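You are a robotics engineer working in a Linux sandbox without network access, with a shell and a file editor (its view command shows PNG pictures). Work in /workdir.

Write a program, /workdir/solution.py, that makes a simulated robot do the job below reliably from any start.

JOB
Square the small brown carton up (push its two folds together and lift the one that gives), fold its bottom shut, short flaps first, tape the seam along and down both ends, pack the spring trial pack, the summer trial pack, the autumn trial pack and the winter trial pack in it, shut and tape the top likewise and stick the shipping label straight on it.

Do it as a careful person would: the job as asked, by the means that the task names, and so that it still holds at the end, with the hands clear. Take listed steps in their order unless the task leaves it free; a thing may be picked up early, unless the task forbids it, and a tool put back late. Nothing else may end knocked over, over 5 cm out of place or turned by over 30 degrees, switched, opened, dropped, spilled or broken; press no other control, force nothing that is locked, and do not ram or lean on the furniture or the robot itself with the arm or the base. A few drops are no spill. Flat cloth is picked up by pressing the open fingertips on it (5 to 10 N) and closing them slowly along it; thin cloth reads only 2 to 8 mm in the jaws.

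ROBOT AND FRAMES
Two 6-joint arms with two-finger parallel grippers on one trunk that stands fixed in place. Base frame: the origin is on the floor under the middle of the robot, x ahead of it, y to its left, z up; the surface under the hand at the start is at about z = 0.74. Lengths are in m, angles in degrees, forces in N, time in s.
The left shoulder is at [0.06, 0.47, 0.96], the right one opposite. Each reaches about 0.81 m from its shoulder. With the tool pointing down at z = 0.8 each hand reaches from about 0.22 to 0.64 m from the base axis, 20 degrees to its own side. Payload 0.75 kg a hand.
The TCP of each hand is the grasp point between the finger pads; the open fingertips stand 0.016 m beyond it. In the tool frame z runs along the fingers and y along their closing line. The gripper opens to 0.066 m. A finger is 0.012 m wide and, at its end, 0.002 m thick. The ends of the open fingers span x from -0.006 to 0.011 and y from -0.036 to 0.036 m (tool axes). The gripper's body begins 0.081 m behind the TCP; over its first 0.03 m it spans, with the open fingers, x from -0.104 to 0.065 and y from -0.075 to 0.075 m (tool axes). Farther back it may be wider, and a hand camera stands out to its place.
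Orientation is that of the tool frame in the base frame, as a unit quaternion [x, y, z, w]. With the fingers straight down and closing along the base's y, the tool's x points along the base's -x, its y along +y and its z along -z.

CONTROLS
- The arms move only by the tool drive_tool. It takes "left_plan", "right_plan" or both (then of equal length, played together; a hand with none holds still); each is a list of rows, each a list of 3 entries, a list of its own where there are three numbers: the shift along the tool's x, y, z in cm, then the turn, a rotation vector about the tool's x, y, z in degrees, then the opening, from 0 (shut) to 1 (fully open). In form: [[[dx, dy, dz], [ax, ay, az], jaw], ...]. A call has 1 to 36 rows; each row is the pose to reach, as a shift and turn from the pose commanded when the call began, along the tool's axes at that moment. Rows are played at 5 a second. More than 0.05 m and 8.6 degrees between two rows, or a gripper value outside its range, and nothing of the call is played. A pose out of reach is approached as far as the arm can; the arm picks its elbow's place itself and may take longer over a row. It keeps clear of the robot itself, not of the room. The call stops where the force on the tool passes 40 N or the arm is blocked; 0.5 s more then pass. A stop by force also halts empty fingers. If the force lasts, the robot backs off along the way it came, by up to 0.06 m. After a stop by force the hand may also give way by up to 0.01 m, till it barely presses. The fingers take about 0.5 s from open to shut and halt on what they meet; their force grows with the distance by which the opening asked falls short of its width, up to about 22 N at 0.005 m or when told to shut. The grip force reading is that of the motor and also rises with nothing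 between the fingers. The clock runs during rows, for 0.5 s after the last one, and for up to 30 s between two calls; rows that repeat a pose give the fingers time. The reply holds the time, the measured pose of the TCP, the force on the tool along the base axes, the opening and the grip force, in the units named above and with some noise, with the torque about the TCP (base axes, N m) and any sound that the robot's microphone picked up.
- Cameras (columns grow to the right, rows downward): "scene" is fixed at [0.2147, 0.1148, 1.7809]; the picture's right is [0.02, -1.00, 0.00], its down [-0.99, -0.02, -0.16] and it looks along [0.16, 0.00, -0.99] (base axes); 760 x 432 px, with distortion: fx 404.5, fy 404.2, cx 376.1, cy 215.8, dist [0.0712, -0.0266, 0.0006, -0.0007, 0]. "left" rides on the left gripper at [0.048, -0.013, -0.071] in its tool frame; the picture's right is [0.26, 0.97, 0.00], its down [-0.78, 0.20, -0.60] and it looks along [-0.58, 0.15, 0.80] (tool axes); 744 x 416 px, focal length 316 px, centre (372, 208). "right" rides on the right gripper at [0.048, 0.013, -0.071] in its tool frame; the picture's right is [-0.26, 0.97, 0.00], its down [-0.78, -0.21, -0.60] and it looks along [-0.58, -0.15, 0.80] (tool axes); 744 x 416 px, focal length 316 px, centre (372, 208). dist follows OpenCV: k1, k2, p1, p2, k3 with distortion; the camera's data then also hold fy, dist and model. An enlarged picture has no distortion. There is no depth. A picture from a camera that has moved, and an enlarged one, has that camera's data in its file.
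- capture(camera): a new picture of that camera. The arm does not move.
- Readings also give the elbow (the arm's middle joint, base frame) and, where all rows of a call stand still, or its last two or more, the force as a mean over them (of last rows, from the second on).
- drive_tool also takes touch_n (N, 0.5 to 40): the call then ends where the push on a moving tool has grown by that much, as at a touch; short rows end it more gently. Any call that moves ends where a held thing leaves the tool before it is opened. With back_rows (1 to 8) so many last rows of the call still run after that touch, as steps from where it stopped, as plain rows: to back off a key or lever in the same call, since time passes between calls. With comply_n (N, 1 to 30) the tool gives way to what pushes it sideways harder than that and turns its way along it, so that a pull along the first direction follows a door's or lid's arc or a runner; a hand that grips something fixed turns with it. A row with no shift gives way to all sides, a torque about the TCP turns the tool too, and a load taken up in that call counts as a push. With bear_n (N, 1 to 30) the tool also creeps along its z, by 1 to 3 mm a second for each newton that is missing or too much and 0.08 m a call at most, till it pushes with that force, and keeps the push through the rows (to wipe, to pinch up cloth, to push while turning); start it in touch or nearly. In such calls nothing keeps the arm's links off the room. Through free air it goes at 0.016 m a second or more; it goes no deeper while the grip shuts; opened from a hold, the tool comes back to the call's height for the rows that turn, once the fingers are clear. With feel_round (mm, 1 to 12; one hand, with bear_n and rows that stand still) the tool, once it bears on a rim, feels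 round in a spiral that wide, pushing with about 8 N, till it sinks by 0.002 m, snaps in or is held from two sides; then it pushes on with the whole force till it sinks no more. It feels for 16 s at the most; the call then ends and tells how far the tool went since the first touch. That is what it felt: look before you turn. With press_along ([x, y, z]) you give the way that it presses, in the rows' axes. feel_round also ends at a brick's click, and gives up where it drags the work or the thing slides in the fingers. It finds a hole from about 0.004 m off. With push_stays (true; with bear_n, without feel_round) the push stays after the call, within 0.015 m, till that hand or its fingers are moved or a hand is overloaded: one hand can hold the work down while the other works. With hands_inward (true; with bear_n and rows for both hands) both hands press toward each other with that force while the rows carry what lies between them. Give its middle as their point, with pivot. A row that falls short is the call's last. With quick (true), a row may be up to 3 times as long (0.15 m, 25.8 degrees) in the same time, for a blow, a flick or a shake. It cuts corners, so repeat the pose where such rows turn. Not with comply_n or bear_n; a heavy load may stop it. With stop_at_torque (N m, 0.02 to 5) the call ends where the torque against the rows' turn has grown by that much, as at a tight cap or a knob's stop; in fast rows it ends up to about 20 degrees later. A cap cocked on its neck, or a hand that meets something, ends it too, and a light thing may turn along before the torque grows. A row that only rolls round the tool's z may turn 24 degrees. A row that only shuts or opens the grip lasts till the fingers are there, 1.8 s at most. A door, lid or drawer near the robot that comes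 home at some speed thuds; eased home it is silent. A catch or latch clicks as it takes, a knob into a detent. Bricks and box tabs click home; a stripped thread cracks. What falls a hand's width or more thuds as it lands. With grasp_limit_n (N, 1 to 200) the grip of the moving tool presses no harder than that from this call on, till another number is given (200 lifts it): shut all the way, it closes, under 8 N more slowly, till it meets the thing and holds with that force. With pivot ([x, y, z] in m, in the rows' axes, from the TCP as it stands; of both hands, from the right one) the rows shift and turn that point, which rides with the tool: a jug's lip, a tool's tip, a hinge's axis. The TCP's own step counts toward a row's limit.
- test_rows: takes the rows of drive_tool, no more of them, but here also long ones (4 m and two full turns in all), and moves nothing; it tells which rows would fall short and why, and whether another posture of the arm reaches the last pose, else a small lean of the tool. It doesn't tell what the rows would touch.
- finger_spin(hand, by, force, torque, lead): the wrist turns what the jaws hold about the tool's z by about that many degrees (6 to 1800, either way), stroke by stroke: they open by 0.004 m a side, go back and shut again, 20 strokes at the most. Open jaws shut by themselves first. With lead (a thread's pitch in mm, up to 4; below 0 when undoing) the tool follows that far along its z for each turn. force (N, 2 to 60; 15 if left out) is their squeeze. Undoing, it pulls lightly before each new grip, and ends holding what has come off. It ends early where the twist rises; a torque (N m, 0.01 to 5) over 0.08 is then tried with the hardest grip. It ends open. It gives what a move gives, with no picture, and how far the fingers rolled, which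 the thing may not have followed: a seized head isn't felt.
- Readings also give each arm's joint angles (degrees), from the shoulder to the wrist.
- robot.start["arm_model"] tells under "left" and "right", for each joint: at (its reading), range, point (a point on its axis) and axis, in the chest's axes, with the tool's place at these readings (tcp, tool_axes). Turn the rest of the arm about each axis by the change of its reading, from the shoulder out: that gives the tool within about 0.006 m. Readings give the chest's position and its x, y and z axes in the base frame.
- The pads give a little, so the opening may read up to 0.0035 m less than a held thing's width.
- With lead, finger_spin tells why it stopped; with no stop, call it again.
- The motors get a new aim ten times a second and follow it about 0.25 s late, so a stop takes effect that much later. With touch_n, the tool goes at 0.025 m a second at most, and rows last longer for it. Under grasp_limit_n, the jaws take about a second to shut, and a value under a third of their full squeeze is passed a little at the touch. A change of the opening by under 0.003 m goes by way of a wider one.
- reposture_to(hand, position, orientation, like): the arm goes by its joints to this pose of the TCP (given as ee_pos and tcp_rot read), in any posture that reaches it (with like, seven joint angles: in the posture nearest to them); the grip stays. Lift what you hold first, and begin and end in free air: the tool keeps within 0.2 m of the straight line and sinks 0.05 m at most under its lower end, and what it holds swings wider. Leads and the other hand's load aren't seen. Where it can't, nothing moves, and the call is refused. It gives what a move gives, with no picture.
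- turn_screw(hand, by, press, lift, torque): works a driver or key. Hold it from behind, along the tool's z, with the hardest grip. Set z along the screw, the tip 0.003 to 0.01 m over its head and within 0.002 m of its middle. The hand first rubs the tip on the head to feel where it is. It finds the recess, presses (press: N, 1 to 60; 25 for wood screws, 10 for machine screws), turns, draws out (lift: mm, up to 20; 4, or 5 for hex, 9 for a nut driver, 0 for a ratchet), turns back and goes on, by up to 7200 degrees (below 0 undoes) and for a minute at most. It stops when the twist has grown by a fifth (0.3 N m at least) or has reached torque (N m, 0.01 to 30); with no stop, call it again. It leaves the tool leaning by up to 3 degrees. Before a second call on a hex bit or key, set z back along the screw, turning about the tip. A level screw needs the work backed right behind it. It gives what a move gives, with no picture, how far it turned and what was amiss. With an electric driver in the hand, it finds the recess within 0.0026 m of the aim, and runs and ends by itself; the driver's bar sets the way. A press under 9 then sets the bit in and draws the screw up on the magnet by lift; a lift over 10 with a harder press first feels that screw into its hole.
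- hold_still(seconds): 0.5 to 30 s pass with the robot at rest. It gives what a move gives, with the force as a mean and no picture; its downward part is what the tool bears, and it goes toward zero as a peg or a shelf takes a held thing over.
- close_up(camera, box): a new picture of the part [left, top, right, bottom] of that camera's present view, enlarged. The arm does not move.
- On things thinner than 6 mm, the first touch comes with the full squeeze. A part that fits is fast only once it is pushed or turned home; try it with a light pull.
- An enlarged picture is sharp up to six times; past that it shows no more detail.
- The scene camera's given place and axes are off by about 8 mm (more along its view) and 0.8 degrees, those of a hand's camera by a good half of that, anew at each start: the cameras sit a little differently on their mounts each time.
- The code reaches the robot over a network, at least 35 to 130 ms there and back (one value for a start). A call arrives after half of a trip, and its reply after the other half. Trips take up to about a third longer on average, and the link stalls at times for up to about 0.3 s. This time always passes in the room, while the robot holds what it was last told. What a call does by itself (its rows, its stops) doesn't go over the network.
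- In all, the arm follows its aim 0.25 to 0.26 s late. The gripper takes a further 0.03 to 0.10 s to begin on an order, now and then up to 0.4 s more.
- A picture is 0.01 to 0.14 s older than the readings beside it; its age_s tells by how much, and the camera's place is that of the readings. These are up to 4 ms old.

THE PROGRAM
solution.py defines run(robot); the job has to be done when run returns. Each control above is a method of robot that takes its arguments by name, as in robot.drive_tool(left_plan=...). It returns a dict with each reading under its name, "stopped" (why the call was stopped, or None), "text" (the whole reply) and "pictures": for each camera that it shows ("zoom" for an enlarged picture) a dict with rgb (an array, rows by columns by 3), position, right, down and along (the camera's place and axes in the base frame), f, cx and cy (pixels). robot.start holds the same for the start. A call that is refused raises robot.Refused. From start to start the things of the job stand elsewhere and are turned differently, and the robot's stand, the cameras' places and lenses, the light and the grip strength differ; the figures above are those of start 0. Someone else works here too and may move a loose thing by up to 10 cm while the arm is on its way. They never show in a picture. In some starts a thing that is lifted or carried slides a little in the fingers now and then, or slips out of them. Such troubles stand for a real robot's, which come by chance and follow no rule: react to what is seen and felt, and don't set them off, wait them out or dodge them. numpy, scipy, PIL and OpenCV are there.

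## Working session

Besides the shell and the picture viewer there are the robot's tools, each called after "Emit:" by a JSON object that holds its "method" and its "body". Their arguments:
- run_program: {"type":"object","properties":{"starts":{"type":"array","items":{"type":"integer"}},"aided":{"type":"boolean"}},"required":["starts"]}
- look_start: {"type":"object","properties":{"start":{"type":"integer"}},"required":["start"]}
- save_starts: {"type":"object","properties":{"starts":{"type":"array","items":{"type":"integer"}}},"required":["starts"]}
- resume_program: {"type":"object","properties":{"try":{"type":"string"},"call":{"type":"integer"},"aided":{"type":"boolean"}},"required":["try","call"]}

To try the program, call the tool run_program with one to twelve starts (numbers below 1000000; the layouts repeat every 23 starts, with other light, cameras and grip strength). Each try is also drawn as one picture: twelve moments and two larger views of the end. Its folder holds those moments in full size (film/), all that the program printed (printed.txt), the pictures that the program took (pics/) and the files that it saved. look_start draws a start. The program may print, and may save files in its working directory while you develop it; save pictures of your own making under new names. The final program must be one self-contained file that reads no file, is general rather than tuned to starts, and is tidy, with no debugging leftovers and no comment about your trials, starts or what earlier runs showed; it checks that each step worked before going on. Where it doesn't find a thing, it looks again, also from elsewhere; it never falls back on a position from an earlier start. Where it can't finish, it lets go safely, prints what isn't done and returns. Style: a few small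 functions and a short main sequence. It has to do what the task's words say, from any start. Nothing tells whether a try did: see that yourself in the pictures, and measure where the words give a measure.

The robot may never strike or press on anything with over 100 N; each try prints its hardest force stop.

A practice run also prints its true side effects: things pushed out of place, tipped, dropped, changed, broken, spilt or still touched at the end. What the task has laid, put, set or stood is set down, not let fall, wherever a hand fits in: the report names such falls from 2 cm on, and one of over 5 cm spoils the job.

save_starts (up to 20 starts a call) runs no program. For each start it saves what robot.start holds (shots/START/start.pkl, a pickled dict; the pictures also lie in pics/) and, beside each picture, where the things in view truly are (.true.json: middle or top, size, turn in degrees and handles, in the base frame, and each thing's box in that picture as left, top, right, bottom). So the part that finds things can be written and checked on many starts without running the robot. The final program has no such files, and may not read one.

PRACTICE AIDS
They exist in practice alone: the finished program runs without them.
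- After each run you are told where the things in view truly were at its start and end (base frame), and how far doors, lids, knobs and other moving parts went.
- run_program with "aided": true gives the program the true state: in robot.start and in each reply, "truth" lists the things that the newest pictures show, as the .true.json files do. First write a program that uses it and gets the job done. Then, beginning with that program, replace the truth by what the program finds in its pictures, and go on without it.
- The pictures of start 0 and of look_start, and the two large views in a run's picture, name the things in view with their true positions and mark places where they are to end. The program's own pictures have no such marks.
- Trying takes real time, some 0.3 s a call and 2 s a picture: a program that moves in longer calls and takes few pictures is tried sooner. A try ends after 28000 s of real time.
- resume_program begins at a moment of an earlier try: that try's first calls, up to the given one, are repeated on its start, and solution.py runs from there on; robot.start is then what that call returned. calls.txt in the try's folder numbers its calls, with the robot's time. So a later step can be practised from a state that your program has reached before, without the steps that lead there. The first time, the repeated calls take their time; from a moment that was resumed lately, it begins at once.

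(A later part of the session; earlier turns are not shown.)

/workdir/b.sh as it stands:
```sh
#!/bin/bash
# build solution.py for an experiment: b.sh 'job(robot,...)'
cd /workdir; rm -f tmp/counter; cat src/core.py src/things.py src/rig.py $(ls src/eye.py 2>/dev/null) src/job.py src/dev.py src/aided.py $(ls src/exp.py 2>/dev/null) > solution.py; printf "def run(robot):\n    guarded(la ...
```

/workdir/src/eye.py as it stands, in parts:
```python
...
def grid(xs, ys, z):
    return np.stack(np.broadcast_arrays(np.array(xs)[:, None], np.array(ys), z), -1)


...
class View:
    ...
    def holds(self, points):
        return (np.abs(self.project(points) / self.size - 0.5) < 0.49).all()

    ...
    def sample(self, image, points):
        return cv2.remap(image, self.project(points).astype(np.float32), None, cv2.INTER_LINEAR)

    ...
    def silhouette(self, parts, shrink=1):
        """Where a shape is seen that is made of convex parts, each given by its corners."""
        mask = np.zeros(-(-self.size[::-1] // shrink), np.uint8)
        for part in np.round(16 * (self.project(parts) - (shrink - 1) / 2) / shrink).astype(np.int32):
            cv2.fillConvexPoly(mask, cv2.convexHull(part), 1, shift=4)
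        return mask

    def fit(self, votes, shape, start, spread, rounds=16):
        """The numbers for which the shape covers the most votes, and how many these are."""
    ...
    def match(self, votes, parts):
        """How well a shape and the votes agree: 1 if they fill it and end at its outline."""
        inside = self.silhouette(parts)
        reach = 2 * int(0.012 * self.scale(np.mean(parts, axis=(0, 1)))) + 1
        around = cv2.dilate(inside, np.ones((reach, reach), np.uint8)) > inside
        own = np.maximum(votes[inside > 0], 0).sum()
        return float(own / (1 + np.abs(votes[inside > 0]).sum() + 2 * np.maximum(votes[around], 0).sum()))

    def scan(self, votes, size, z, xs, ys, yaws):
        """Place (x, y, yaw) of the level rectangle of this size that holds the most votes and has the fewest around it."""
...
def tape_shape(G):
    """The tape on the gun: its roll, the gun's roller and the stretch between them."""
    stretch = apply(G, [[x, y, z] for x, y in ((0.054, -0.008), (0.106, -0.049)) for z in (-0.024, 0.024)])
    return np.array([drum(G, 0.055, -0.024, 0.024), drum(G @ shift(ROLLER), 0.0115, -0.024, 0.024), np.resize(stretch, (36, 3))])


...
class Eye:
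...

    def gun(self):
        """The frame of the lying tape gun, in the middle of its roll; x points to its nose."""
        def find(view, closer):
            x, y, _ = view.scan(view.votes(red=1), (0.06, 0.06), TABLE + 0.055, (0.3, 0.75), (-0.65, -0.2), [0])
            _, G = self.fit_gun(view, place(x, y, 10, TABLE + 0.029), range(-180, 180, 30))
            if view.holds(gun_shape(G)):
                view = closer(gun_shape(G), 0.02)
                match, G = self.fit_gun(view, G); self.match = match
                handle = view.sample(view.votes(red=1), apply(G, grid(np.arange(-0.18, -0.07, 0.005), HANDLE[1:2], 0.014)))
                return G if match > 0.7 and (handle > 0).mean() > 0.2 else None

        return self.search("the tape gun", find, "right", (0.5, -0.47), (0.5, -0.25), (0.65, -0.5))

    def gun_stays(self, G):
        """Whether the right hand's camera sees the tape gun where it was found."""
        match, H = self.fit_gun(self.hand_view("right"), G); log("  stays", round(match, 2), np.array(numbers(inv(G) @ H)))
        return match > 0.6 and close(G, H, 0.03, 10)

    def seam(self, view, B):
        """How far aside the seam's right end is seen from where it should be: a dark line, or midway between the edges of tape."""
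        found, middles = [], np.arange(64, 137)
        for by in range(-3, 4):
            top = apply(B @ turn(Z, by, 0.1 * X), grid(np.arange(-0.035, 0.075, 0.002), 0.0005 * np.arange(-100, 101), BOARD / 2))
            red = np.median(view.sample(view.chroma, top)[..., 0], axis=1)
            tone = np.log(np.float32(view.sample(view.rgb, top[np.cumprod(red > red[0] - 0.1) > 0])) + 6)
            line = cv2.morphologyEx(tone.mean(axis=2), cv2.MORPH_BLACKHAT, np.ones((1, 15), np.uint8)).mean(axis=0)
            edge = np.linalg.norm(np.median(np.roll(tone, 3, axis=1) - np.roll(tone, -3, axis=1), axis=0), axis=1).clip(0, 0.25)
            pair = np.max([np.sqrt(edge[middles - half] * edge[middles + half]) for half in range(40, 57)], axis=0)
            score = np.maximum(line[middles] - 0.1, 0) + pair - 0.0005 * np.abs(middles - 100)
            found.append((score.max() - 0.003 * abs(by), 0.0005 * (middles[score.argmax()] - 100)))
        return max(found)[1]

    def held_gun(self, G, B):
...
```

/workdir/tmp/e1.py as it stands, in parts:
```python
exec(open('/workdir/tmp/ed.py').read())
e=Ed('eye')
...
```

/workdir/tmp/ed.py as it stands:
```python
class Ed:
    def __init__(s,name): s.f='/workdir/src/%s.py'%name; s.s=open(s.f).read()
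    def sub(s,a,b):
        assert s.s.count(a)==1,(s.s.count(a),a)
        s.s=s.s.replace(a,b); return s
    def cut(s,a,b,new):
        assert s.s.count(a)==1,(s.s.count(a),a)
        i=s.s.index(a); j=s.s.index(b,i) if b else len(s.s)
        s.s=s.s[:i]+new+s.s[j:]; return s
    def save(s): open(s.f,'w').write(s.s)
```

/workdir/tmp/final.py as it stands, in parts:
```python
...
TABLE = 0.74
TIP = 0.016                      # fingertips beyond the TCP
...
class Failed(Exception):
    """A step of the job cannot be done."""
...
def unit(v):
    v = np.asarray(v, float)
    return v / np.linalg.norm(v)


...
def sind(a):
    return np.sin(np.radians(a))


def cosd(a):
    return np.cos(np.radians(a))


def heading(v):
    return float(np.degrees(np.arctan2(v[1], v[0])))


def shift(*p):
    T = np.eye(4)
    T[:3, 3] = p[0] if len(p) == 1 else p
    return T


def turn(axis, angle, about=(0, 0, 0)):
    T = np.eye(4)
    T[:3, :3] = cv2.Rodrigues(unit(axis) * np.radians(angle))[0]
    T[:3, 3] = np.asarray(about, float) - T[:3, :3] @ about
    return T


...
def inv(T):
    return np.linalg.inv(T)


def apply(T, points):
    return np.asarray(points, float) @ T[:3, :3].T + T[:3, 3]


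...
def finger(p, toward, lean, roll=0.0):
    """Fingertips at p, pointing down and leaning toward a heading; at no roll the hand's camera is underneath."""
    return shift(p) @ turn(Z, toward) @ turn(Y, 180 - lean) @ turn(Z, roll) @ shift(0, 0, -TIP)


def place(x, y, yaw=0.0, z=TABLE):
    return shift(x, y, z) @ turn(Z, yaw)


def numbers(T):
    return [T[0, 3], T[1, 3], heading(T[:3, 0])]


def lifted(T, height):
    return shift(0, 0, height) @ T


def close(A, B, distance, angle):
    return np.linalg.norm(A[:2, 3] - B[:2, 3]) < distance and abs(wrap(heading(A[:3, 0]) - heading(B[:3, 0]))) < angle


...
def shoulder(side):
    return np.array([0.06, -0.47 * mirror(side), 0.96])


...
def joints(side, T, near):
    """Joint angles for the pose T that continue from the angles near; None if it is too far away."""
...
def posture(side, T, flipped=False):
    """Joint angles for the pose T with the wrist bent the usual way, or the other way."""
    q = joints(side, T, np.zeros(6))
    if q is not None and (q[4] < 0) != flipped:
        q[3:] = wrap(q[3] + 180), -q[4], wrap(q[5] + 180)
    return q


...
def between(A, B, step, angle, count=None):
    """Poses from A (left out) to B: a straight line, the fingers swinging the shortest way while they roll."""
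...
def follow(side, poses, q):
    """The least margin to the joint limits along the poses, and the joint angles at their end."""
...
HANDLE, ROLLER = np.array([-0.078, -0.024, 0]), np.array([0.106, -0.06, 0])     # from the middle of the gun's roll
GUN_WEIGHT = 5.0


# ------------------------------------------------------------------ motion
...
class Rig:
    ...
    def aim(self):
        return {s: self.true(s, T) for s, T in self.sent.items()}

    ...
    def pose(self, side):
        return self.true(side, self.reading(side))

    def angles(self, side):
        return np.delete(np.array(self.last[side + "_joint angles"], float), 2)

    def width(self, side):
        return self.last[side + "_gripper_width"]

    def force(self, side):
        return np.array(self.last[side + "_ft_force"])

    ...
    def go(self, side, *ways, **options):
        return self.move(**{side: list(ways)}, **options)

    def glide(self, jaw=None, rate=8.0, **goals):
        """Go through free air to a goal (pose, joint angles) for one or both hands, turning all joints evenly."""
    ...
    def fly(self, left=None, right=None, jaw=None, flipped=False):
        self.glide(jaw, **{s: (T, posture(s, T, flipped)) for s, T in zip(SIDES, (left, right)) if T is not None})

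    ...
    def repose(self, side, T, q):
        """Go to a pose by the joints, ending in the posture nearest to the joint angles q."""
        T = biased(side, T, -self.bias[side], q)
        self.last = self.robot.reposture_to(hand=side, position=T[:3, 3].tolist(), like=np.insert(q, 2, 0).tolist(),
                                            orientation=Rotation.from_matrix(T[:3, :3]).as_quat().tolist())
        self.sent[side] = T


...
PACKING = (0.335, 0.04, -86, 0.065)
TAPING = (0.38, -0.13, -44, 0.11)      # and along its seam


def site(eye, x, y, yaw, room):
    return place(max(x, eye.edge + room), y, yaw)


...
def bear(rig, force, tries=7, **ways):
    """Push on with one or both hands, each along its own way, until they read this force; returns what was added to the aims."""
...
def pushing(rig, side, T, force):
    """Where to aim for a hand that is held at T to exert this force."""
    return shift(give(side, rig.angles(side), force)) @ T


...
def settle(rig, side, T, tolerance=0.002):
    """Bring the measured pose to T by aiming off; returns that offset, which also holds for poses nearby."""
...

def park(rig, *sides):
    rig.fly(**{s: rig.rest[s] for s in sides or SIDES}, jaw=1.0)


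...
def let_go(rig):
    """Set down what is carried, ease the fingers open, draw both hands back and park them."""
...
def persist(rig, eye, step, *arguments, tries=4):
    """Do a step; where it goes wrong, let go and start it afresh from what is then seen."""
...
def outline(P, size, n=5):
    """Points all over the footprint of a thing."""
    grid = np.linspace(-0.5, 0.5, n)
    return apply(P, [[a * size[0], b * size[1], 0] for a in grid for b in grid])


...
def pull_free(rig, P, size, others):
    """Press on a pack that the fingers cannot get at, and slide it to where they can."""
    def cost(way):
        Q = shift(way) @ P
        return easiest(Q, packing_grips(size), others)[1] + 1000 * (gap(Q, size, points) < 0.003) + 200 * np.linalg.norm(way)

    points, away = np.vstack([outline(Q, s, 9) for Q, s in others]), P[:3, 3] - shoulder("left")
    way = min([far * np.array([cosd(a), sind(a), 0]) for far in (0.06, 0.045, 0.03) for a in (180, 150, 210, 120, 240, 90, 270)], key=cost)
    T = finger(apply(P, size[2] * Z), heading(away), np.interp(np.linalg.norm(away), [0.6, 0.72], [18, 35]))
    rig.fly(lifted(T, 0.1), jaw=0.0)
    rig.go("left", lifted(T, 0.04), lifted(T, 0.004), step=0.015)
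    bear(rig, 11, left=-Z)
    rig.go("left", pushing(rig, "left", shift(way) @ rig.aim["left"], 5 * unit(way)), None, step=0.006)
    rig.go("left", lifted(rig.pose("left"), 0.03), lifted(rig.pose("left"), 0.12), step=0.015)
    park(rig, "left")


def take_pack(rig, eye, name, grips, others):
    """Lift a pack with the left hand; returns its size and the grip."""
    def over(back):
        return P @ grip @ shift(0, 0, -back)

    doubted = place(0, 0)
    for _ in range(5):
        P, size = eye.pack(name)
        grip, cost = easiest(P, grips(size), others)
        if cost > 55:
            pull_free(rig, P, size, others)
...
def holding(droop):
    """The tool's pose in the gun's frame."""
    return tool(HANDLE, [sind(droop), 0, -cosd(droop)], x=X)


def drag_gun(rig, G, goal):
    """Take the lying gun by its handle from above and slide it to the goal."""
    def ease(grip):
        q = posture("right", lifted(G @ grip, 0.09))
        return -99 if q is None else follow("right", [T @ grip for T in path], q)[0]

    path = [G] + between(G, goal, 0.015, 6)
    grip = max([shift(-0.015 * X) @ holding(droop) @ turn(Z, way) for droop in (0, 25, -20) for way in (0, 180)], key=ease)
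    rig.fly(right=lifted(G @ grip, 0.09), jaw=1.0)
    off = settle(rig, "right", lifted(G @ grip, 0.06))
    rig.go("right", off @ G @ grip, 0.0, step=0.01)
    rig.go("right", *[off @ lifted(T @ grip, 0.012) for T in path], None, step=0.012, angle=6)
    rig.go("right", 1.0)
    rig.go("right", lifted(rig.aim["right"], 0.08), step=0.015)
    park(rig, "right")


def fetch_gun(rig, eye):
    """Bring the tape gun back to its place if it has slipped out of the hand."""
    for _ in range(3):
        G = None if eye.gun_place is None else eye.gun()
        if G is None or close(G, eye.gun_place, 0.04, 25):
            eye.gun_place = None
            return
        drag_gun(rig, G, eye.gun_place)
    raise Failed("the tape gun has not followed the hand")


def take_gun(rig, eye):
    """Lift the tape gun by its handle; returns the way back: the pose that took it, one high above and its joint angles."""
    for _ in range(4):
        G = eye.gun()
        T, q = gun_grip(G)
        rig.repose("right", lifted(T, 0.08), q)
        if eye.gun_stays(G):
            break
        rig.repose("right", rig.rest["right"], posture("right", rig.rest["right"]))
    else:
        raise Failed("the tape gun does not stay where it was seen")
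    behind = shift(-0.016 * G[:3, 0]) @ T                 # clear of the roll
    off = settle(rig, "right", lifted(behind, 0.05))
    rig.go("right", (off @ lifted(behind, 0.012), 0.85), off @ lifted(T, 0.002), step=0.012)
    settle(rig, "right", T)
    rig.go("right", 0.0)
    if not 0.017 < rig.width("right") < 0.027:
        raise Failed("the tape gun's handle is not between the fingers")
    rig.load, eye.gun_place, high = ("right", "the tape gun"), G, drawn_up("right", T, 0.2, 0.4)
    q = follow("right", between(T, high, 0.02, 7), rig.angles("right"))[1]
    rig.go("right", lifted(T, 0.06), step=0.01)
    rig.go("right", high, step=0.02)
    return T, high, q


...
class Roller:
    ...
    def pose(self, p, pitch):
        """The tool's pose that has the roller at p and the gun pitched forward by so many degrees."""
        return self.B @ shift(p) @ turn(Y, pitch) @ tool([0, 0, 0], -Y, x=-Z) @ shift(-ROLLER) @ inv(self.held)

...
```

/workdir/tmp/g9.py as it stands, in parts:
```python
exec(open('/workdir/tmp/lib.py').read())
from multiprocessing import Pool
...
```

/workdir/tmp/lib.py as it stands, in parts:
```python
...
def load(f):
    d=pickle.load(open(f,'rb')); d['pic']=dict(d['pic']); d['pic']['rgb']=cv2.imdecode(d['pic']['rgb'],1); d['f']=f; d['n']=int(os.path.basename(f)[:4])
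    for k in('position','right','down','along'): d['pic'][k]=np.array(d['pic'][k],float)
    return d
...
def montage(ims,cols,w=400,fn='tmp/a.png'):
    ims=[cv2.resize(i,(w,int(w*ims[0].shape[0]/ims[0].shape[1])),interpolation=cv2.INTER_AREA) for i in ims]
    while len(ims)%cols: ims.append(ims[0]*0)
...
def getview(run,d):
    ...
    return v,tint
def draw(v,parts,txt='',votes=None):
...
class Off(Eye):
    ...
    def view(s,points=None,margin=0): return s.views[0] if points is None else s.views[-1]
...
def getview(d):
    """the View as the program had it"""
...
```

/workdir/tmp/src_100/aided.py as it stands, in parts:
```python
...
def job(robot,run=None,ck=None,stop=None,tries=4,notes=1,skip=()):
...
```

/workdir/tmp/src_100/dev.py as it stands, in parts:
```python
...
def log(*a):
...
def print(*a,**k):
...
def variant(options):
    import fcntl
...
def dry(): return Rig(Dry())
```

```bash
cd /workdir; cp -r src tmp/src_102; for k in 277 280 282; do grep -B6 -A3 'gun has slipped' runs/102_start$k/log.txt | cut -c1-200; done; cat > tmp/v1.py <<'E'
exec(open('/workdir/tmp/lib.py').read())
ims=[]
for r,n in (('102_start277',480),('102_start280',200),('100_start273',470)):
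    fs=[f for f in sorted(glob.glob('runs/%s/data/????_gun_[sr][ci]*'%r)) if int(os.path.basename(f)[:4])>n][-4:]
    for f in fs[:3]:
        d=load(f); im=d['pic']['rgb'].copy()
        if d['camera']=='scene': im=cv2.resize(im[60:276,380:760],(760,432))
        cv2.putText(im,f[5:],(4,24),0,.8,(255,255,0),2); ims.append(im)
montage(ims,3,600)
E
python3 tmp/v1.py
```

```text
   #297 read [-152 1 25]  F [-2  2 -6] 
  #298 drive_tool:  | heard: snap
   #298 read [-151 1 42]  F [-2  3 -4] 
   #299 read [ 3 2 56]  F [ 0  5 -3] 
   #300 read [173 -2 49]  F [-4 -5 -8] 
  #302 drive_tool: stopped in row 10 (right hand): the held thing left the tool; the commanded pose is now th | 
PRINT tape seam: the tape gun has slipped out of the fingers
  box #310 shut 0.421 -0.140 -40 [89. 88.] m0.98 0.6s
  tape #########################################
  wall left ############################....
  held_gun #230 0.469 -0.238 -86 -5.0 m0.98 0.4s
   #231 read [101 -3 28]  F [ 1  6 -2] 
  held_gun #232 0.469 -0.241 -45 -4.0 m0.98 0.4s
   #233 read [161 -5 37]  F [-3 -4 -7] 
   #234 read [160 0 -9]  F [-3 -1  0] 
  #235 drive_tool: stopped in row 2 (right hand): the held thing left the tool; the commanded pose is now the | 
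PRINT tape seam: the tape gun has slipped out of the fingers
  NOT SEEN gun #253 match 0.63
PRINT tape seam: the tape gun is not seen
  NOT SEEN gun #271 match 0.63
  box #492 folded 0.377 -0.139 -47 [41. 38.] m0.93 0.6s
  box #501 shut 0.373 -0.138 -47 [88. 88.] m0.98 0.5s
   astride 4 10
  gun #503 0.484 -0.397 19 m0.94 2.2s
  stays 0.83 [0.0071 0.0051 1.6827]
  #513 drive_tool: stopped in row 2 (right hand): the held thing left the tool; the commanded pose is now the | 
PRINT tape seam: the tape gun has slipped out of the fingers
  gun #522 0.470 -0.401 25 m0.95 2.5s
  box #523 folded 0.375 -0.141 -47 [58. 52.] m0.95 0.6s
  box #525 folded 0.377 -0.141 -47 [55. 56.] m0.95 0.7s
```

View /workdir/tmp/a.png

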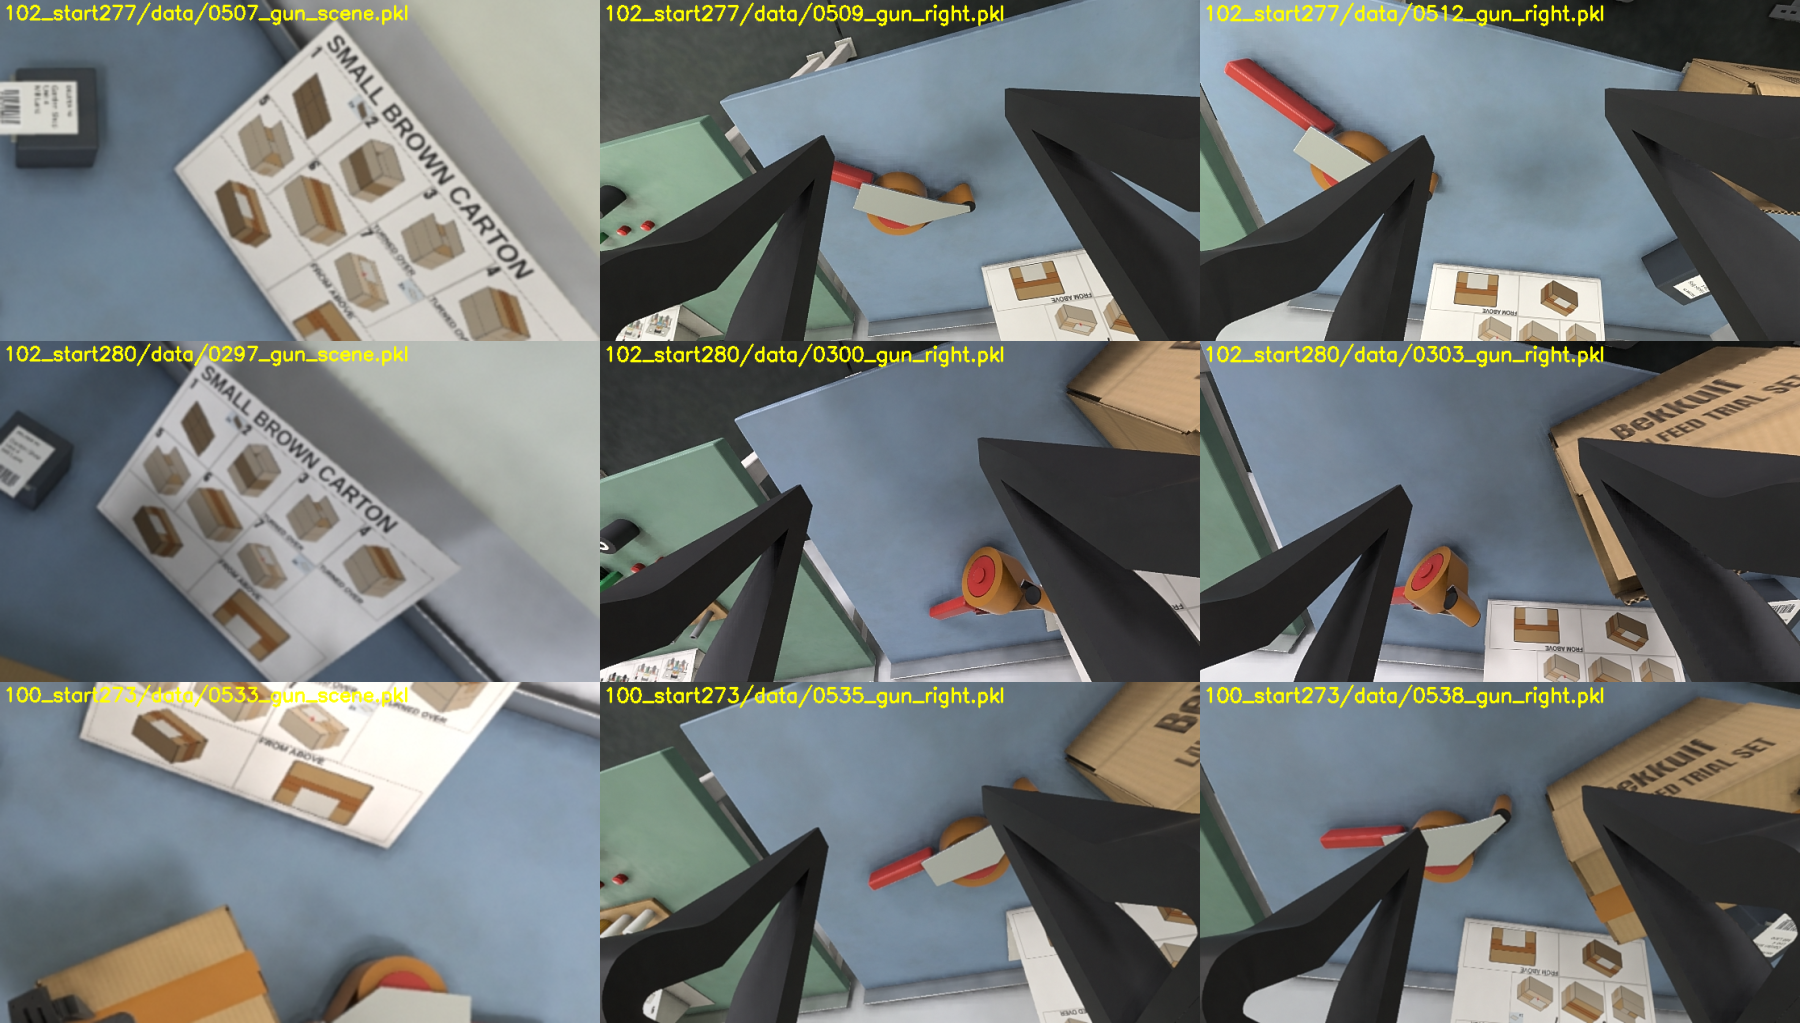

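```bash
cd /workdir; cat > tmp/v2.py <<'E'
exec(open('/workdir/tmp/lib.py').read())
import time
LIES = {"flat": shift(0.029 * Z), "over": shift(0.027 * Z) @ turn(X, 180), "back": shift(0.055 * Z) @ turn(Y, -21) @ turn(X, -90)}
def find(view):
    def shape(lie, *x):
        return np.vstack([part(place(*x) @ LIES[lie]) for part in (gun_shape, tape_shape)])
    x, y, _ = view.scan(view.votes(red=1, table=0, grey=0), (0.06, 0.06), TABLE + 0.04, (0.25, 0.85), (-0.7, -0.15), [0])
    votes = view.votes(red=1.5, tape=1, autumn=1, grey=0.1)
    x, y, _ = view.scan(np.maximum(votes,0), (0.11, 0.11), TABLE + 0.05, (x - 0.15, x + 0.15), (y - 0.15, y + 0.15), [0])
    fits = [(*view.fit(votes, lambda *p: shape(lie, *p), [x, y, yaw], [0.025, 0.025, 15], 10), lie) for lie in LIES for yaw in range(0, 360, 45)]
    print({l:round(max(f[1] for f in fits if f[2]==l)) for l in LIES})
    p, _, lie = max(fits, key=lambda fit: fit[1])
    return p, lie, view.match(votes, shape(lie, *p)), shape(lie,*p), votes
ims=[]
for r,n in (('102_start277',480),('102_start280',200),('100_start273',470),('100_start268',500)):
    fs=[f for f in sorted(glob.glob('runs/%s/data/????_gun_[sr][ci]*'%r)) if int(os.path.basename(f)[:4])>n][-4:]
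    for f in fs:
        d=load(f); v=getview(d); t=time.time(); p,lie,m,S,votes=find(v); print(f,p,lie,round(m,2),time.time()-t)
        ims.append(draw(v,S,'%s %s %.2f'%(f[14:28],lie,m)))
montage(ims,4,480)
E
python3 tmp/v2.py
```

```text
{'flat': -13, 'over': -3, 'back': 8}
runs/102_start277/data/0507_gun_scene.pkl [  1.032   -0.6601 257.4008] back 0.46 4.029820680618286
{'flat': 419, 'over': 783, 'back': 131}
runs/102_start277/data/0509_gun_right.pkl [ 0.5448 -0.5459 50.8747] over 0.89 4.127865791320801
{'flat': 1232, 'over': 1739, 'back': 1172}
runs/102_start277/data/0512_gun_right.pkl [ 0.5435 -0.5525 50.353 ] over 0.92 3.4359920024871826
{'flat': 311, 'over': 319, 'back': 232}
runs/102_start277/data/0515_gun_right.pkl [  0.5377  -0.5571 189.0473] over 0.44 3.52075457572937
{'flat': 279, 'over': 290, 'back': 572}
runs/102_start280/data/0297_gun_scene.pkl [  0.6417  -0.4113 137.1808] back 0.79 5.237026691436768
{'flat': 1149, 'over': 1078, 'back': 1342}
runs/102_start280/data/0300_gun_right.pkl [  0.6544  -0.3982 139.8515] back 0.86 5.256160020828247
{'flat': 753, 'over': 792, 'back': 1042}
runs/102_start280/data/0303_gun_right.pkl [  0.6571  -0.399  139.3808] back 0.91 5.314315319061279
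{'flat': 1276, 'over': 1155, 'back': 1364}
runs/102_start280/data/0306_gun_right.pkl [  0.6483  -0.4066 139.7733] back 0.87 5.378705978393555
{'flat': 298, 'over': 438, 'back': 352}
runs/100_start273/data/0533_gun_scene.pkl [  0.4985  -0.4127 106.4246] over 0.83 5.382803201675415
{'flat': 744, 'over': 964, 'back': 720}
runs/100_start273/data/0535_gun_right.pkl [  0.5081  -0.4114 102.8733] over 0.87 4.600265264511108
{'flat': 267, 'over': 214, 'back': 434}
runs/100_start273/data/0538_gun_right.pkl [  0.4892  -0.427  104.1446] back 0.53 5.510234594345093
{'flat': 817, 'over': 1393, 'back': 379}
runs/100_start273/data/0541_gun_right.pkl [  0.5031  -0.4108 105.8348] over 0.89 5.604536771774292
{'flat': 513, 'over': 358, 'back': 403}
runs/100_start268/data/0680_gun_scene.pkl [  0.6305  -0.3815 127.1421] flat 0.92 5.964002847671509
{'flat': 1485, 'over': 1307, 'back': 1397}
runs/100_start268/data/0683_gun_right.pkl [  0.6138  -0.3777 124.9942] flat 0.91 5.198060750961304
{'flat': 519, 'over': 360, 'back': 406}
runs/100_start268/data/0688_gun_scene.pkl [  0.6314  -0.3794 127.1442] flat 0.92 5.705371856689453
{'flat': 1471, 'over': 1307, 'back': 1390}
runs/100_start268/data/0691_gun_right.pkl [  0.614   -0.3827 125.1426] flat 0.92 5.62512993812561
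```

View /workdir/tmp/a.png

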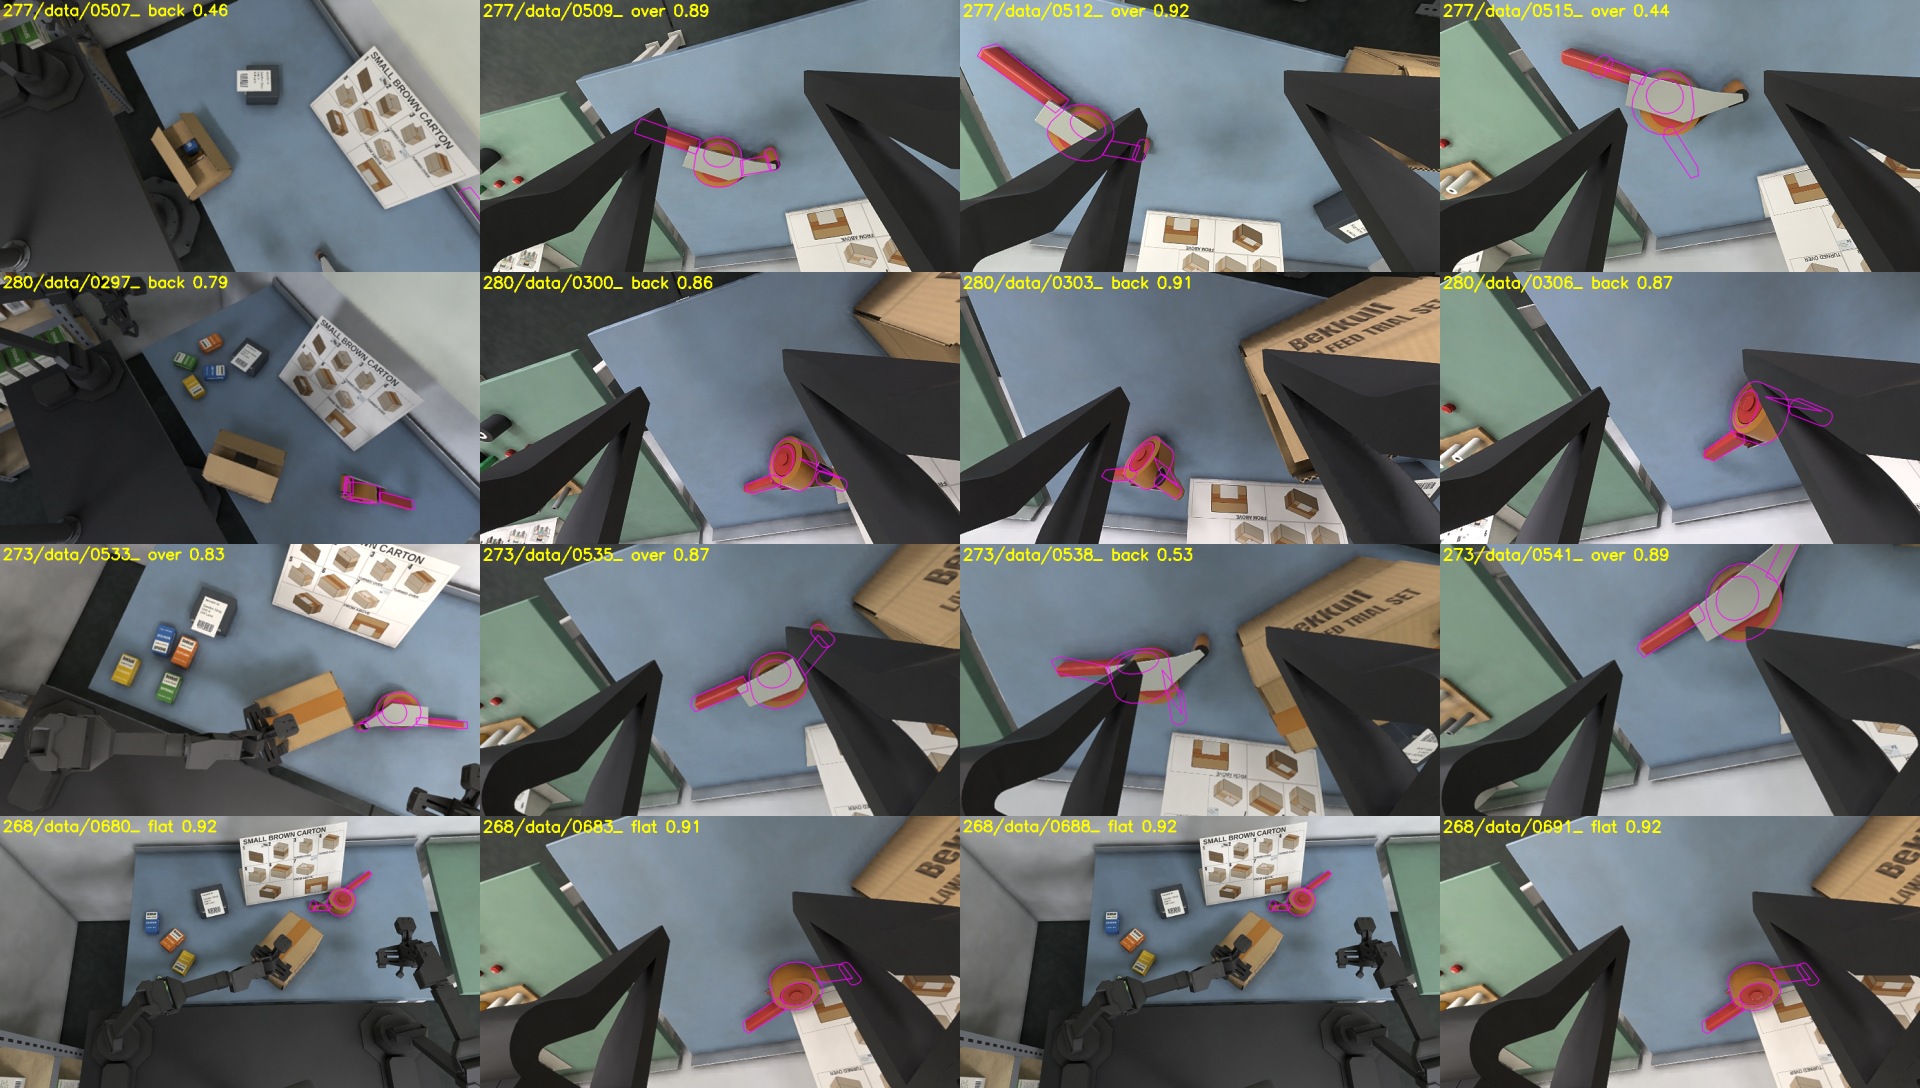

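```bash
cd /workdir; cat > tmp/e.py <<'E'
exec(open('/workdir/tmp/ed.py').read())
t=Ed('things')
t.sub("GUN_WEIGHT = 5.0\n",'''GUN_WEIGHT = 5.0
GUN_LIES = {"flat": np.eye(4), "over": turn(X, 180, HANDLE), "on its rim": shift(0.026 * Z) @ turn(Y, -24) @ turn(X, -90)}
''').save()
e=Ed('eye')
e.sub('''        return self.search("the tape gun", find, "right", (0.5, -0.47), (0.5, -0.25), (0.65, -0.5))
''','''        return self.search("the tape gun", find, "right", (0.5, -0.47), (0.5, -0.25), (0.65, -0.5))

    def dropped_gun(self):
        """Where the tape gun has come to lie, and in which way."""
        def shape(lie, *x):
            return np.vstack([part(place(*x, TABLE + 0.029) @ shift(0.04 * X) @ GUN_LIES[lie]) for part in (gun_shape, tape_shape)])

        def find(view, _):
            votes, fits = view.votes(red=1.5, tape=1, autumn=1, grey=0), []
            x, y, _ = view.scan(view.votes(red=1, table=0, grey=0), (0.06, 0.06), TABLE + 0.04, (0.25, 0.8), (-0.7, -0.1), [0])
            for lie in GUN_LIES:
                starts = [[x + by * cosd(yaw), y + by * sind(yaw), yaw] for yaw in range(0, 360, 15) for by in np.arange(-0.04, 0.11, 0.02)]
                starts.sort(key=lambda p: -votes[view.silhouette(shape(lie, *p)) > 0].clip(0).sum())
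                p, score = max((view.fit(votes, lambda *p: shape(lie, *p), p, [0.02, 0.02, 12], 14) for p in starts[:6]), key=lambda fit: fit[1])
                fits.append((score * view.match(votes, shape(lie, *p)), lie, p))
            _, lie, p = max(fits, key=lambda fit: fit[0]); log("  dropped", lie, p, [round(f[0]) for f in fits], round(view.match(votes, shape(lie, *p)), 2))
            if view.match(votes, shape(lie, *p)) > 0.72 and view.holds(shape(lie, *p)[:3]):
                return place(*p, TABLE + 0.029) @ shift(0.04 * X), lie

        return self.search("the tape gun", find, "right", (0.5, -0.47), (0.65, -0.5), (0.5, -0.25), (0.4, -0.6))
''').save()
j=Ed('job')
j.sub('''def park(rig, *sides):''','''def slide(rig, side, top, way, force=11):
    """Press the shut fingertips on the top of a thing and move it along the way."""
    away = top - shoulder(side)
    T = finger(top, heading(away), np.interp(np.linalg.norm(away), [0.59, 0.71], [18, 35]))
    rig.fly(**{side: lifted(T, 0.1)}, jaw=0.0)
    rig.go(side, lifted(T, 0.04), lifted(T, 0.004), step=0.015)
    bear(rig, force, **{side: -Z})
    rig.go(side, pushing(rig, side, shift(way) @ rig.aim[side], 5 * unit(way)), None, step=0.006)
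    rig.go(side, lifted(rig.pose(side), 0.03), lifted(rig.pose(side), 0.12), step=0.015)
    park(rig, side)


def park(rig, *sides):''')
j.cut('    points, away = np.vstack([outline(Q, s, 9)','\n\ndef take_pack','''    points = np.vstack([outline(Q, s, 9) for Q, s in others])
    ways = [far * np.array([cosd(a), sind(a), 0]) for far in (0.06, 0.045, 0.03) for a in (180, 150, 210, 120, 240, 90, 270)]
    slide(rig, "left", apply(P, size[2] * Z), min(ways, key=cost))
''')
j.cut('def drag_gun(rig, G, goal):','def take_gun','''def drag_gun(rig, G, goal):
    """Take the lying gun by its handle from above and drag it to the goal; False if the handle is out of reach."""
    def ease(grip):
        q = posture("right", lifted(G @ grip, 0.09))
        return -99 if q is None else follow("right", [shift(0.015 * X) @ T @ grip for T in path], q)[0]

    path = [G] + between(G, goal, 0.015, 6)
    grip = max([shift(-0.025 * X) @ holding(droop) @ turn(Z, way) for droop in (0, 25, -20) for way in (0, 180)], key=ease)
    if ease(grip) < 2:
        return False
    rig.fly(right=lifted(G @ grip, 0.09), jaw=1.0)
    off = settle(rig, "right", lifted(G @ grip, 0.06))
    rig.go("right", off @ G @ grip, 0.0, step=0.01); log("   drag", rig.width("right"))
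    rig.go("right", *[off @ lifted(T @ grip, 0.012) for T in path], None, step=0.012, angle=6)
    rig.go("right", 1.0)
    rig.go("right", lifted(rig.aim["right"], 0.08), step=0.015)
    park(rig, "right")
    return True


def flip_gun(rig, G):
    """Take the gun by the end of its handle, roll it over in the air and lay it down nose first; it pivots in the fingers."""
    def at(out, up, lean, roll=0.0, toward=None):
        return finger(end + [out, 0, up], heading(end - shoulder("right") if toward is None else toward), lean, roll) @ shift(TIP * Z)

    end = apply(G, HANDLE - 0.062 * X)
    T = at(0, 0, 48, toward=G[:3, 0])
    rig.repose("right", lifted(T, 0.07), posture("right", lifted(T, 0.07), True))
    rig.go("right", settle(rig, "right", lifted(T, 0.045)) @ T, 0.0, step=0.01); log("   flip", rig.width("right"))
    rig.go("right", at(0.03, 0.08, 62), at(0.1, 0.25, 90), at(0.1, 0.25, 90, 84), at(0.1, 0.25, 90, 166), step=0.02); log("   flip", rig.width("right"))
    rig.go("right", at(0.09, 0.18, 90, 166), at(0.02, 0.1, 75, 166), at(0, 0.008, 42, 166), None, step=0.008, angle=4); log("   flip", rig.width("right"), rig.force("right"), rig.pose("right")[:3, 3])
    rig.go("right", 1.0)
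    rig.go("right", at(0, 0.08, 48, 166), step=0.015)
    rig.repose("right", rig.rest["right"], posture("right", rig.rest["right"]))


def fetch_gun(rig, eye):
    """If the tape gun has slipped out of the hand, lay it back in its place, the right way up."""
    for _ in range(9):
        if eye.gun_place is None:
            return
        G, lie = eye.dropped_gun()
        goal = eye.gun_place if lie == "flat" else lifted(site(eye, *FLIPPING), 0.029)
        top = (G @ GUN_LIES[lie])[:3, 3] * [1, 1, 2] - TABLE * Z
        if lie == "on its rim":
            slide(rig, "right", top, G[:3, 1] * (0.09 if (inv(G) @ goal)[1, 3] > 0.05 else -0.09))
        elif not close(G, goal, 0.04, 20):
            if not drag_gun(rig, G, goal):
                slide(rig, "right", top, 0.1 * unit(goal[:3, 3] - G[:3, 3]), 16)
        elif lie == "over":
            flip_gun(rig, G)
        else:
            eye.gun_place = None
    raise Failed("the tape gun has not followed the hand")


''')
j.sub('''TAPING = (0.38, -0.13, -44, 0.11)      # and along its seam
''','''TAPING = (0.38, -0.13, -44, 0.11)      # and along its seam
FLIPPING = (0.52, -0.46, 0, 0.22)      # the same for turning the tape gun over
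''')
j.save()
E
python3 tmp/e.py; cat > tmp/v2.py <<'E'
exec(open('/workdir/tmp/lib.py').read())
import time
class O(Eye):
    def __init__(s,v): s.v=v
    def search(s,what,find,*a): return find(s.v,None)
for r,n in (('102_start277',480),('102_start280',200),('100_start273',470),('100_start268',500),('099_start268',800),('099_start274',0),('102_start284',0)):
    fs=[f for f in sorted(glob.glob('runs/%s/data/????_gun_[sr][ci]*'%r)) if int(os.path.basename(f)[:4])>n][-4:]
    for f in fs:
        d=load(f); v=getview(d); t=time.time(); print(f[5:],end=''); a=O(v).dropped_gun(); 
        if a is None: print('      none')
print(time.time()-t)
g=dry(); flip_gun(g,place(0.52,-0.46,15,0.769))
E
sed -i '$d' tmp/v2.py; python3 tmp/v2.py; cat > tmp/v3.py <<'E'
exec(open('/workdir/tmp/lib.py').read()); exec(open('/workdir/src/dev.py').read())
for y in (15,-15):
    g=dry(); flip_gun(g,place(0.52,-0.46,y,0.769))
E
python3 tmp/v3.py
```

```text
102_start277/data/0507_gun_scene.pkl  dropped flat [ 0.2702 -0.5515 -0.1781] [0, 0, 0] 0.0
      none
102_start277/data/0509_gun_right.pkl  dropped over [ 0.4786 -0.5482 51.6087] [282, 734, -13] 0.91
102_start277/data/0512_gun_right.pkl  dropped flat [ 0.5112 -0.5674 31.9163] [748, 610, 646] 0.63
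      none
102_start277/data/0515_gun_right.pkl  dropped on its rim [ 0.4954 -0.5742 52.1567] [-93, 149, 170] 0.48
      none
102_start280/data/0297_gun_scene.pkl  dropped on its rim [  0.6709  -0.4352 135.7909] [177, 178, 524] 0.83
102_start280/data/0300_gun_right.pkl  dropped on its rim [  0.6855  -0.4224 145.598 ] [880, 666, 997] 0.8
102_start280/data/0303_gun_right.pkl  dropped on its rim [  0.6854  -0.4197 142.6277] [440, 590, 830] 0.84
102_start280/data/0306_gun_right.pkl  dropped on its rim [  0.6859  -0.4348 140.1368] [1015, 816, 1185] 0.87
100_start273/data/0533_gun_scene.pkl  dropped over [  0.4654  -0.459  104.4349] [83, 338, -2] 0.88
100_start273/data/0535_gun_right.pkl  dropped over [  0.4663  -0.4578 103.7676] [471, 879, 443] 0.91
100_start273/data/0538_gun_right.pkl  dropped over [  0.4718  -0.459  104.3618] [246, 884, 277] 0.9
100_start273/data/0541_gun_right.pkl  dropped over [  0.4677  -0.4604 105.0189] [222, 1171, 140] 0.92
100_start268/data/0680_gun_scene.pkl  dropped flat [  0.6574  -0.4124 126.7969] [482, 157, 178] 0.94
100_start268/data/0683_gun_right.pkl  dropped flat [  0.6384  -0.4134 125.4568] [1376, 943, 1015] 0.93
100_start268/data/0688_gun_scene.pkl  dropped flat [  0.6574  -0.4124 126.7969] [481, 158, 179] 0.94
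100_start268/data/0691_gun_right.pkl  dropped flat [  0.6368  -0.4125 124.3927] [1354, 962, 1024] 0.92
099_start268/data/0806_gun_scene.pkl  dropped flat [ 0.4014 -0.5291 42.3116] [316, 192, 309] 0.9
099_start268/data/0900_gun_scene.pkl  dropped flat [ 0.4858 -0.4462 26.3901] [459, 244, 390] 0.93
099_start268/data/0994_gun_scene.pkl  dropped flat [ 0.4946 -0.439  27.3365] [463, 242, 395] 0.93
099_start274/data/0770_gun_scene.pkl  dropped flat [ 0.4532 -0.4048 22.6866] [993, 756, 464] 0.92
      none
099_start274/data/0772_gun_right.pkl  dropped flat [ 0.4541 -0.4035 23.5237] [1931, 897, 1001] 0.94
099_start274/data/0907_gun_scene.pkl  dropped flat [ 0.458  -0.3981 22.6798] [1003, 729, 458] 0.92
      none
099_start274/data/0909_gun_right.pkl  dropped flat [ 0.4569 -0.3969 24.7784] [1813, 820, 1017] 0.93
102_start284/data/0214_gun_scene.pkl  dropped flat [  0.6087  -0.4107 357.0518] [696, 331, 281] 0.93
102_start284/data/0502_gun_scene.pkl  dropped flat [  0.6138  -0.4281 341.2859] [715, 352, 299] 0.91
7.462611675262451
  repose right [-25.   7. 151. -60. -34.  26.]
  dry t1  r m27 f9 e99 [-25  13 151 -53 -37  17]
  dry t1  r m27 f1 e99 [-25  14 151 -52 -37  16]
  dry t3  r m27 f3 e99 [-25  26 150 -43 -45   4]
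   flip 0.0
  dry t8  r m23 f9 e99 [ -5  -1 144   4 -54  32]
  dry t12  r m12 f7 e99 [ -5  -1 144   4 -54 163]
   flip 0.0
  dry t20  r m9 f3 e99 [ -8  20 152   0 -34 166]
   flip 0.0 [0 0 0] [ 0.391  -0.5194  0.777 ]
  dry t20  r m9 f0 e99 [ -8  20 152   0 -34 166]
  dry t22  r m9 f4 e99 [ -8   1 155   0 -25 166]
  repose right [ 13. -35. 126.  -2.  79.  13.]
  repose right [ 19.   4. 156.  50. -33. -21.]
  dry t1  r m22 f9 e99 [ 19  11 156  43 -38 -12]
  dry t1  r m22 f1 e99 [ 19  12 156  43 -38 -11]
  dry t3  r m23 f3 e99 [ 19  26 154  34 -48   0]
   flip 0.0
  dry t8  r m20 f7 e99 [  2  -3 147  -2 -54  36]
  dry t12  r m8 f7 e99 [  2  -3 147  -2 -54 167]
   flip 0.0
  dry t20  r m8 f4 e99 [  4  19 155   0 -36 166]
   flip 0.0 [0 0 0] [ 0.3786 -0.4469  0.777 ]
  dry t20  r m9 f0 e99 [  4  19 155   0 -36 166]
  dry t22  r m9 f4 e99 [  4   0 158   0 -26 166]
  repose right [ 13. -35. 126.  -2.  79.  13.]
```

```bash
cd /workdir; cat > tmp/e.py <<'E'
exec(open('/workdir/tmp/ed.py').read())
e=Ed('eye')
e.sub('''    def gun(self):
''','''    def sees_handle(self, view, G):
        return (view.sample(view.votes(red=1), apply(G, grid(np.arange(-0.18, -0.07, 0.005), HANDLE[1:2], 0))) > 0).mean() > 0.25

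    def gun(self):
''')
e.sub('''                handle = view.sample(view.votes(red=1), apply(G, grid(np.arange(-0.18, -0.07, 0.005), HANDLE[1:2], 0.014)))
                return G if match > 0.7 and (handle > 0).mean() > 0.2 else None
''','''                return G if match > 0.7 and self.sees_handle(view, G) else None
''')
e.cut('    def dropped_gun(self):','        return self.search("the tape gun", find, "right", (0.5, -0.47), (0.65','''    def dropped_gun(self):
        """Where the tape gun has come to lie, and in which way."""
        def frame(*x):
            return place(*x, TABLE + 0.029) @ shift(0.04 * X)

        def fit(view, votes, starts, lie):
            def shape(*x):
                return np.vstack([part(frame(*x) @ GUN_LIES[lie]) for part in (gun_shape, tape_shape)])

            starts = sorted(starts, key=lambda x: votes[::2, ::2][view.silhouette(shape(*x), 2).view(bool)].clip(0).sum())
            x, score = max((view.fit(votes, shape, x, [0.02, 0.02, 12], 14) for x in starts[-6:]), key=lambda fit: fit[1])
            return score * view.match(votes, shape(*x)), view.match(votes, shape(*x)), frame(*x), lie

        def find(view, _):
            x, y, _ = view.scan(view.votes(red=1, table=0, grey=0), (0.06, 0.06), TABLE + 0.04, (0.25, 0.8), (-0.7, -0.1), [0])
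            starts = [[x + by * cosd(yaw), y + by * sind(yaw), yaw] for yaw in range(0, 360, 15) for by in np.arange(-0.06, 0.18, 0.02)]
            _, match, G, lie = max((fit(view, view.votes(red=1.5, tape=1, autumn=1, grey=0), starts, lie) for lie in GUN_LIES), key=lambda fit: fit[0]); log("  dropped", lie, np.round(numbers(G), 3), round(match, 2))
            if match > 0.72 and view.holds(tape_shape(G)[0]) and self.sees_handle(view, G @ GUN_LIES[lie]):
                return G, lie

''').save()
E
python3 tmp/e.py; cat > src/exp.py <<'E'
def gun_test(robot):
    g,eye=job(robot,stop=1)
    home=eye.gun(); v=variant([0,1,2,3])
    def truth(tag):
        eye.view(); t=g.robot.truth['red tape gun']; log('TRUE',tag,'#%d'%g.robot.n,t['centre'],t['yaw'],t['tilt'])
    def fetch():
        truth('before'); eye.gun_place=home
        persist(g,eye,fetch_gun,tries=2); truth('after')
    if v<2:
        F=lifted(site(eye,*FLIPPING),0.029); drag_gun(g,home,F); flip_gun(g,eye.gun()); truth('flipped')
        G,lie=eye.dropped_gun(); drag_gun(g,G,place(0.53,-0.45,[106,56][v],home[2,3])); fetch()
        if v==1:
            drag_gun(g,eye.gun(),place(0.57,-0.4,127,home[2,3])); G=eye.gun(); slide(g,'right',G[:3,3]+0.029*Z,0.07*X,16); fetch()
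    else:
        take_gun(g,eye); T=place(*[(0.6,-0.42,110),(0.52,-0.42,60)][v-2],TABLE+0.062)@turn(X,-90)@holding(42)
        q=min((joints('right',lifted(T,0.1),np.array(n,float)) for n in ([0,0,90,90,60,0],[0,0,90,-90,-60,0])),key=lambda q:np.abs(q-g.angles('right')).max())
        g.glide(right=(lifted(T,0.1),q),rate=6); settle(g,'right',lifted(T,0.02)); g.go('right',lifted(g.aim['right'],-0.02),None); g.load=None; g.go('right',1.0)
        g.go('right',g.aim['right']@shift(0,0,-0.05),lifted(g.aim['right']@shift(0,0,-0.05),0.18)); let_go(g); fetch()
    log('done',g.last['clock'])
E
./b.sh 'gun_test(robot)'; (python3 tmp/v2.py > tmp/v2.txt 2>&1 &)
```

```text
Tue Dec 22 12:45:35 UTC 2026
```

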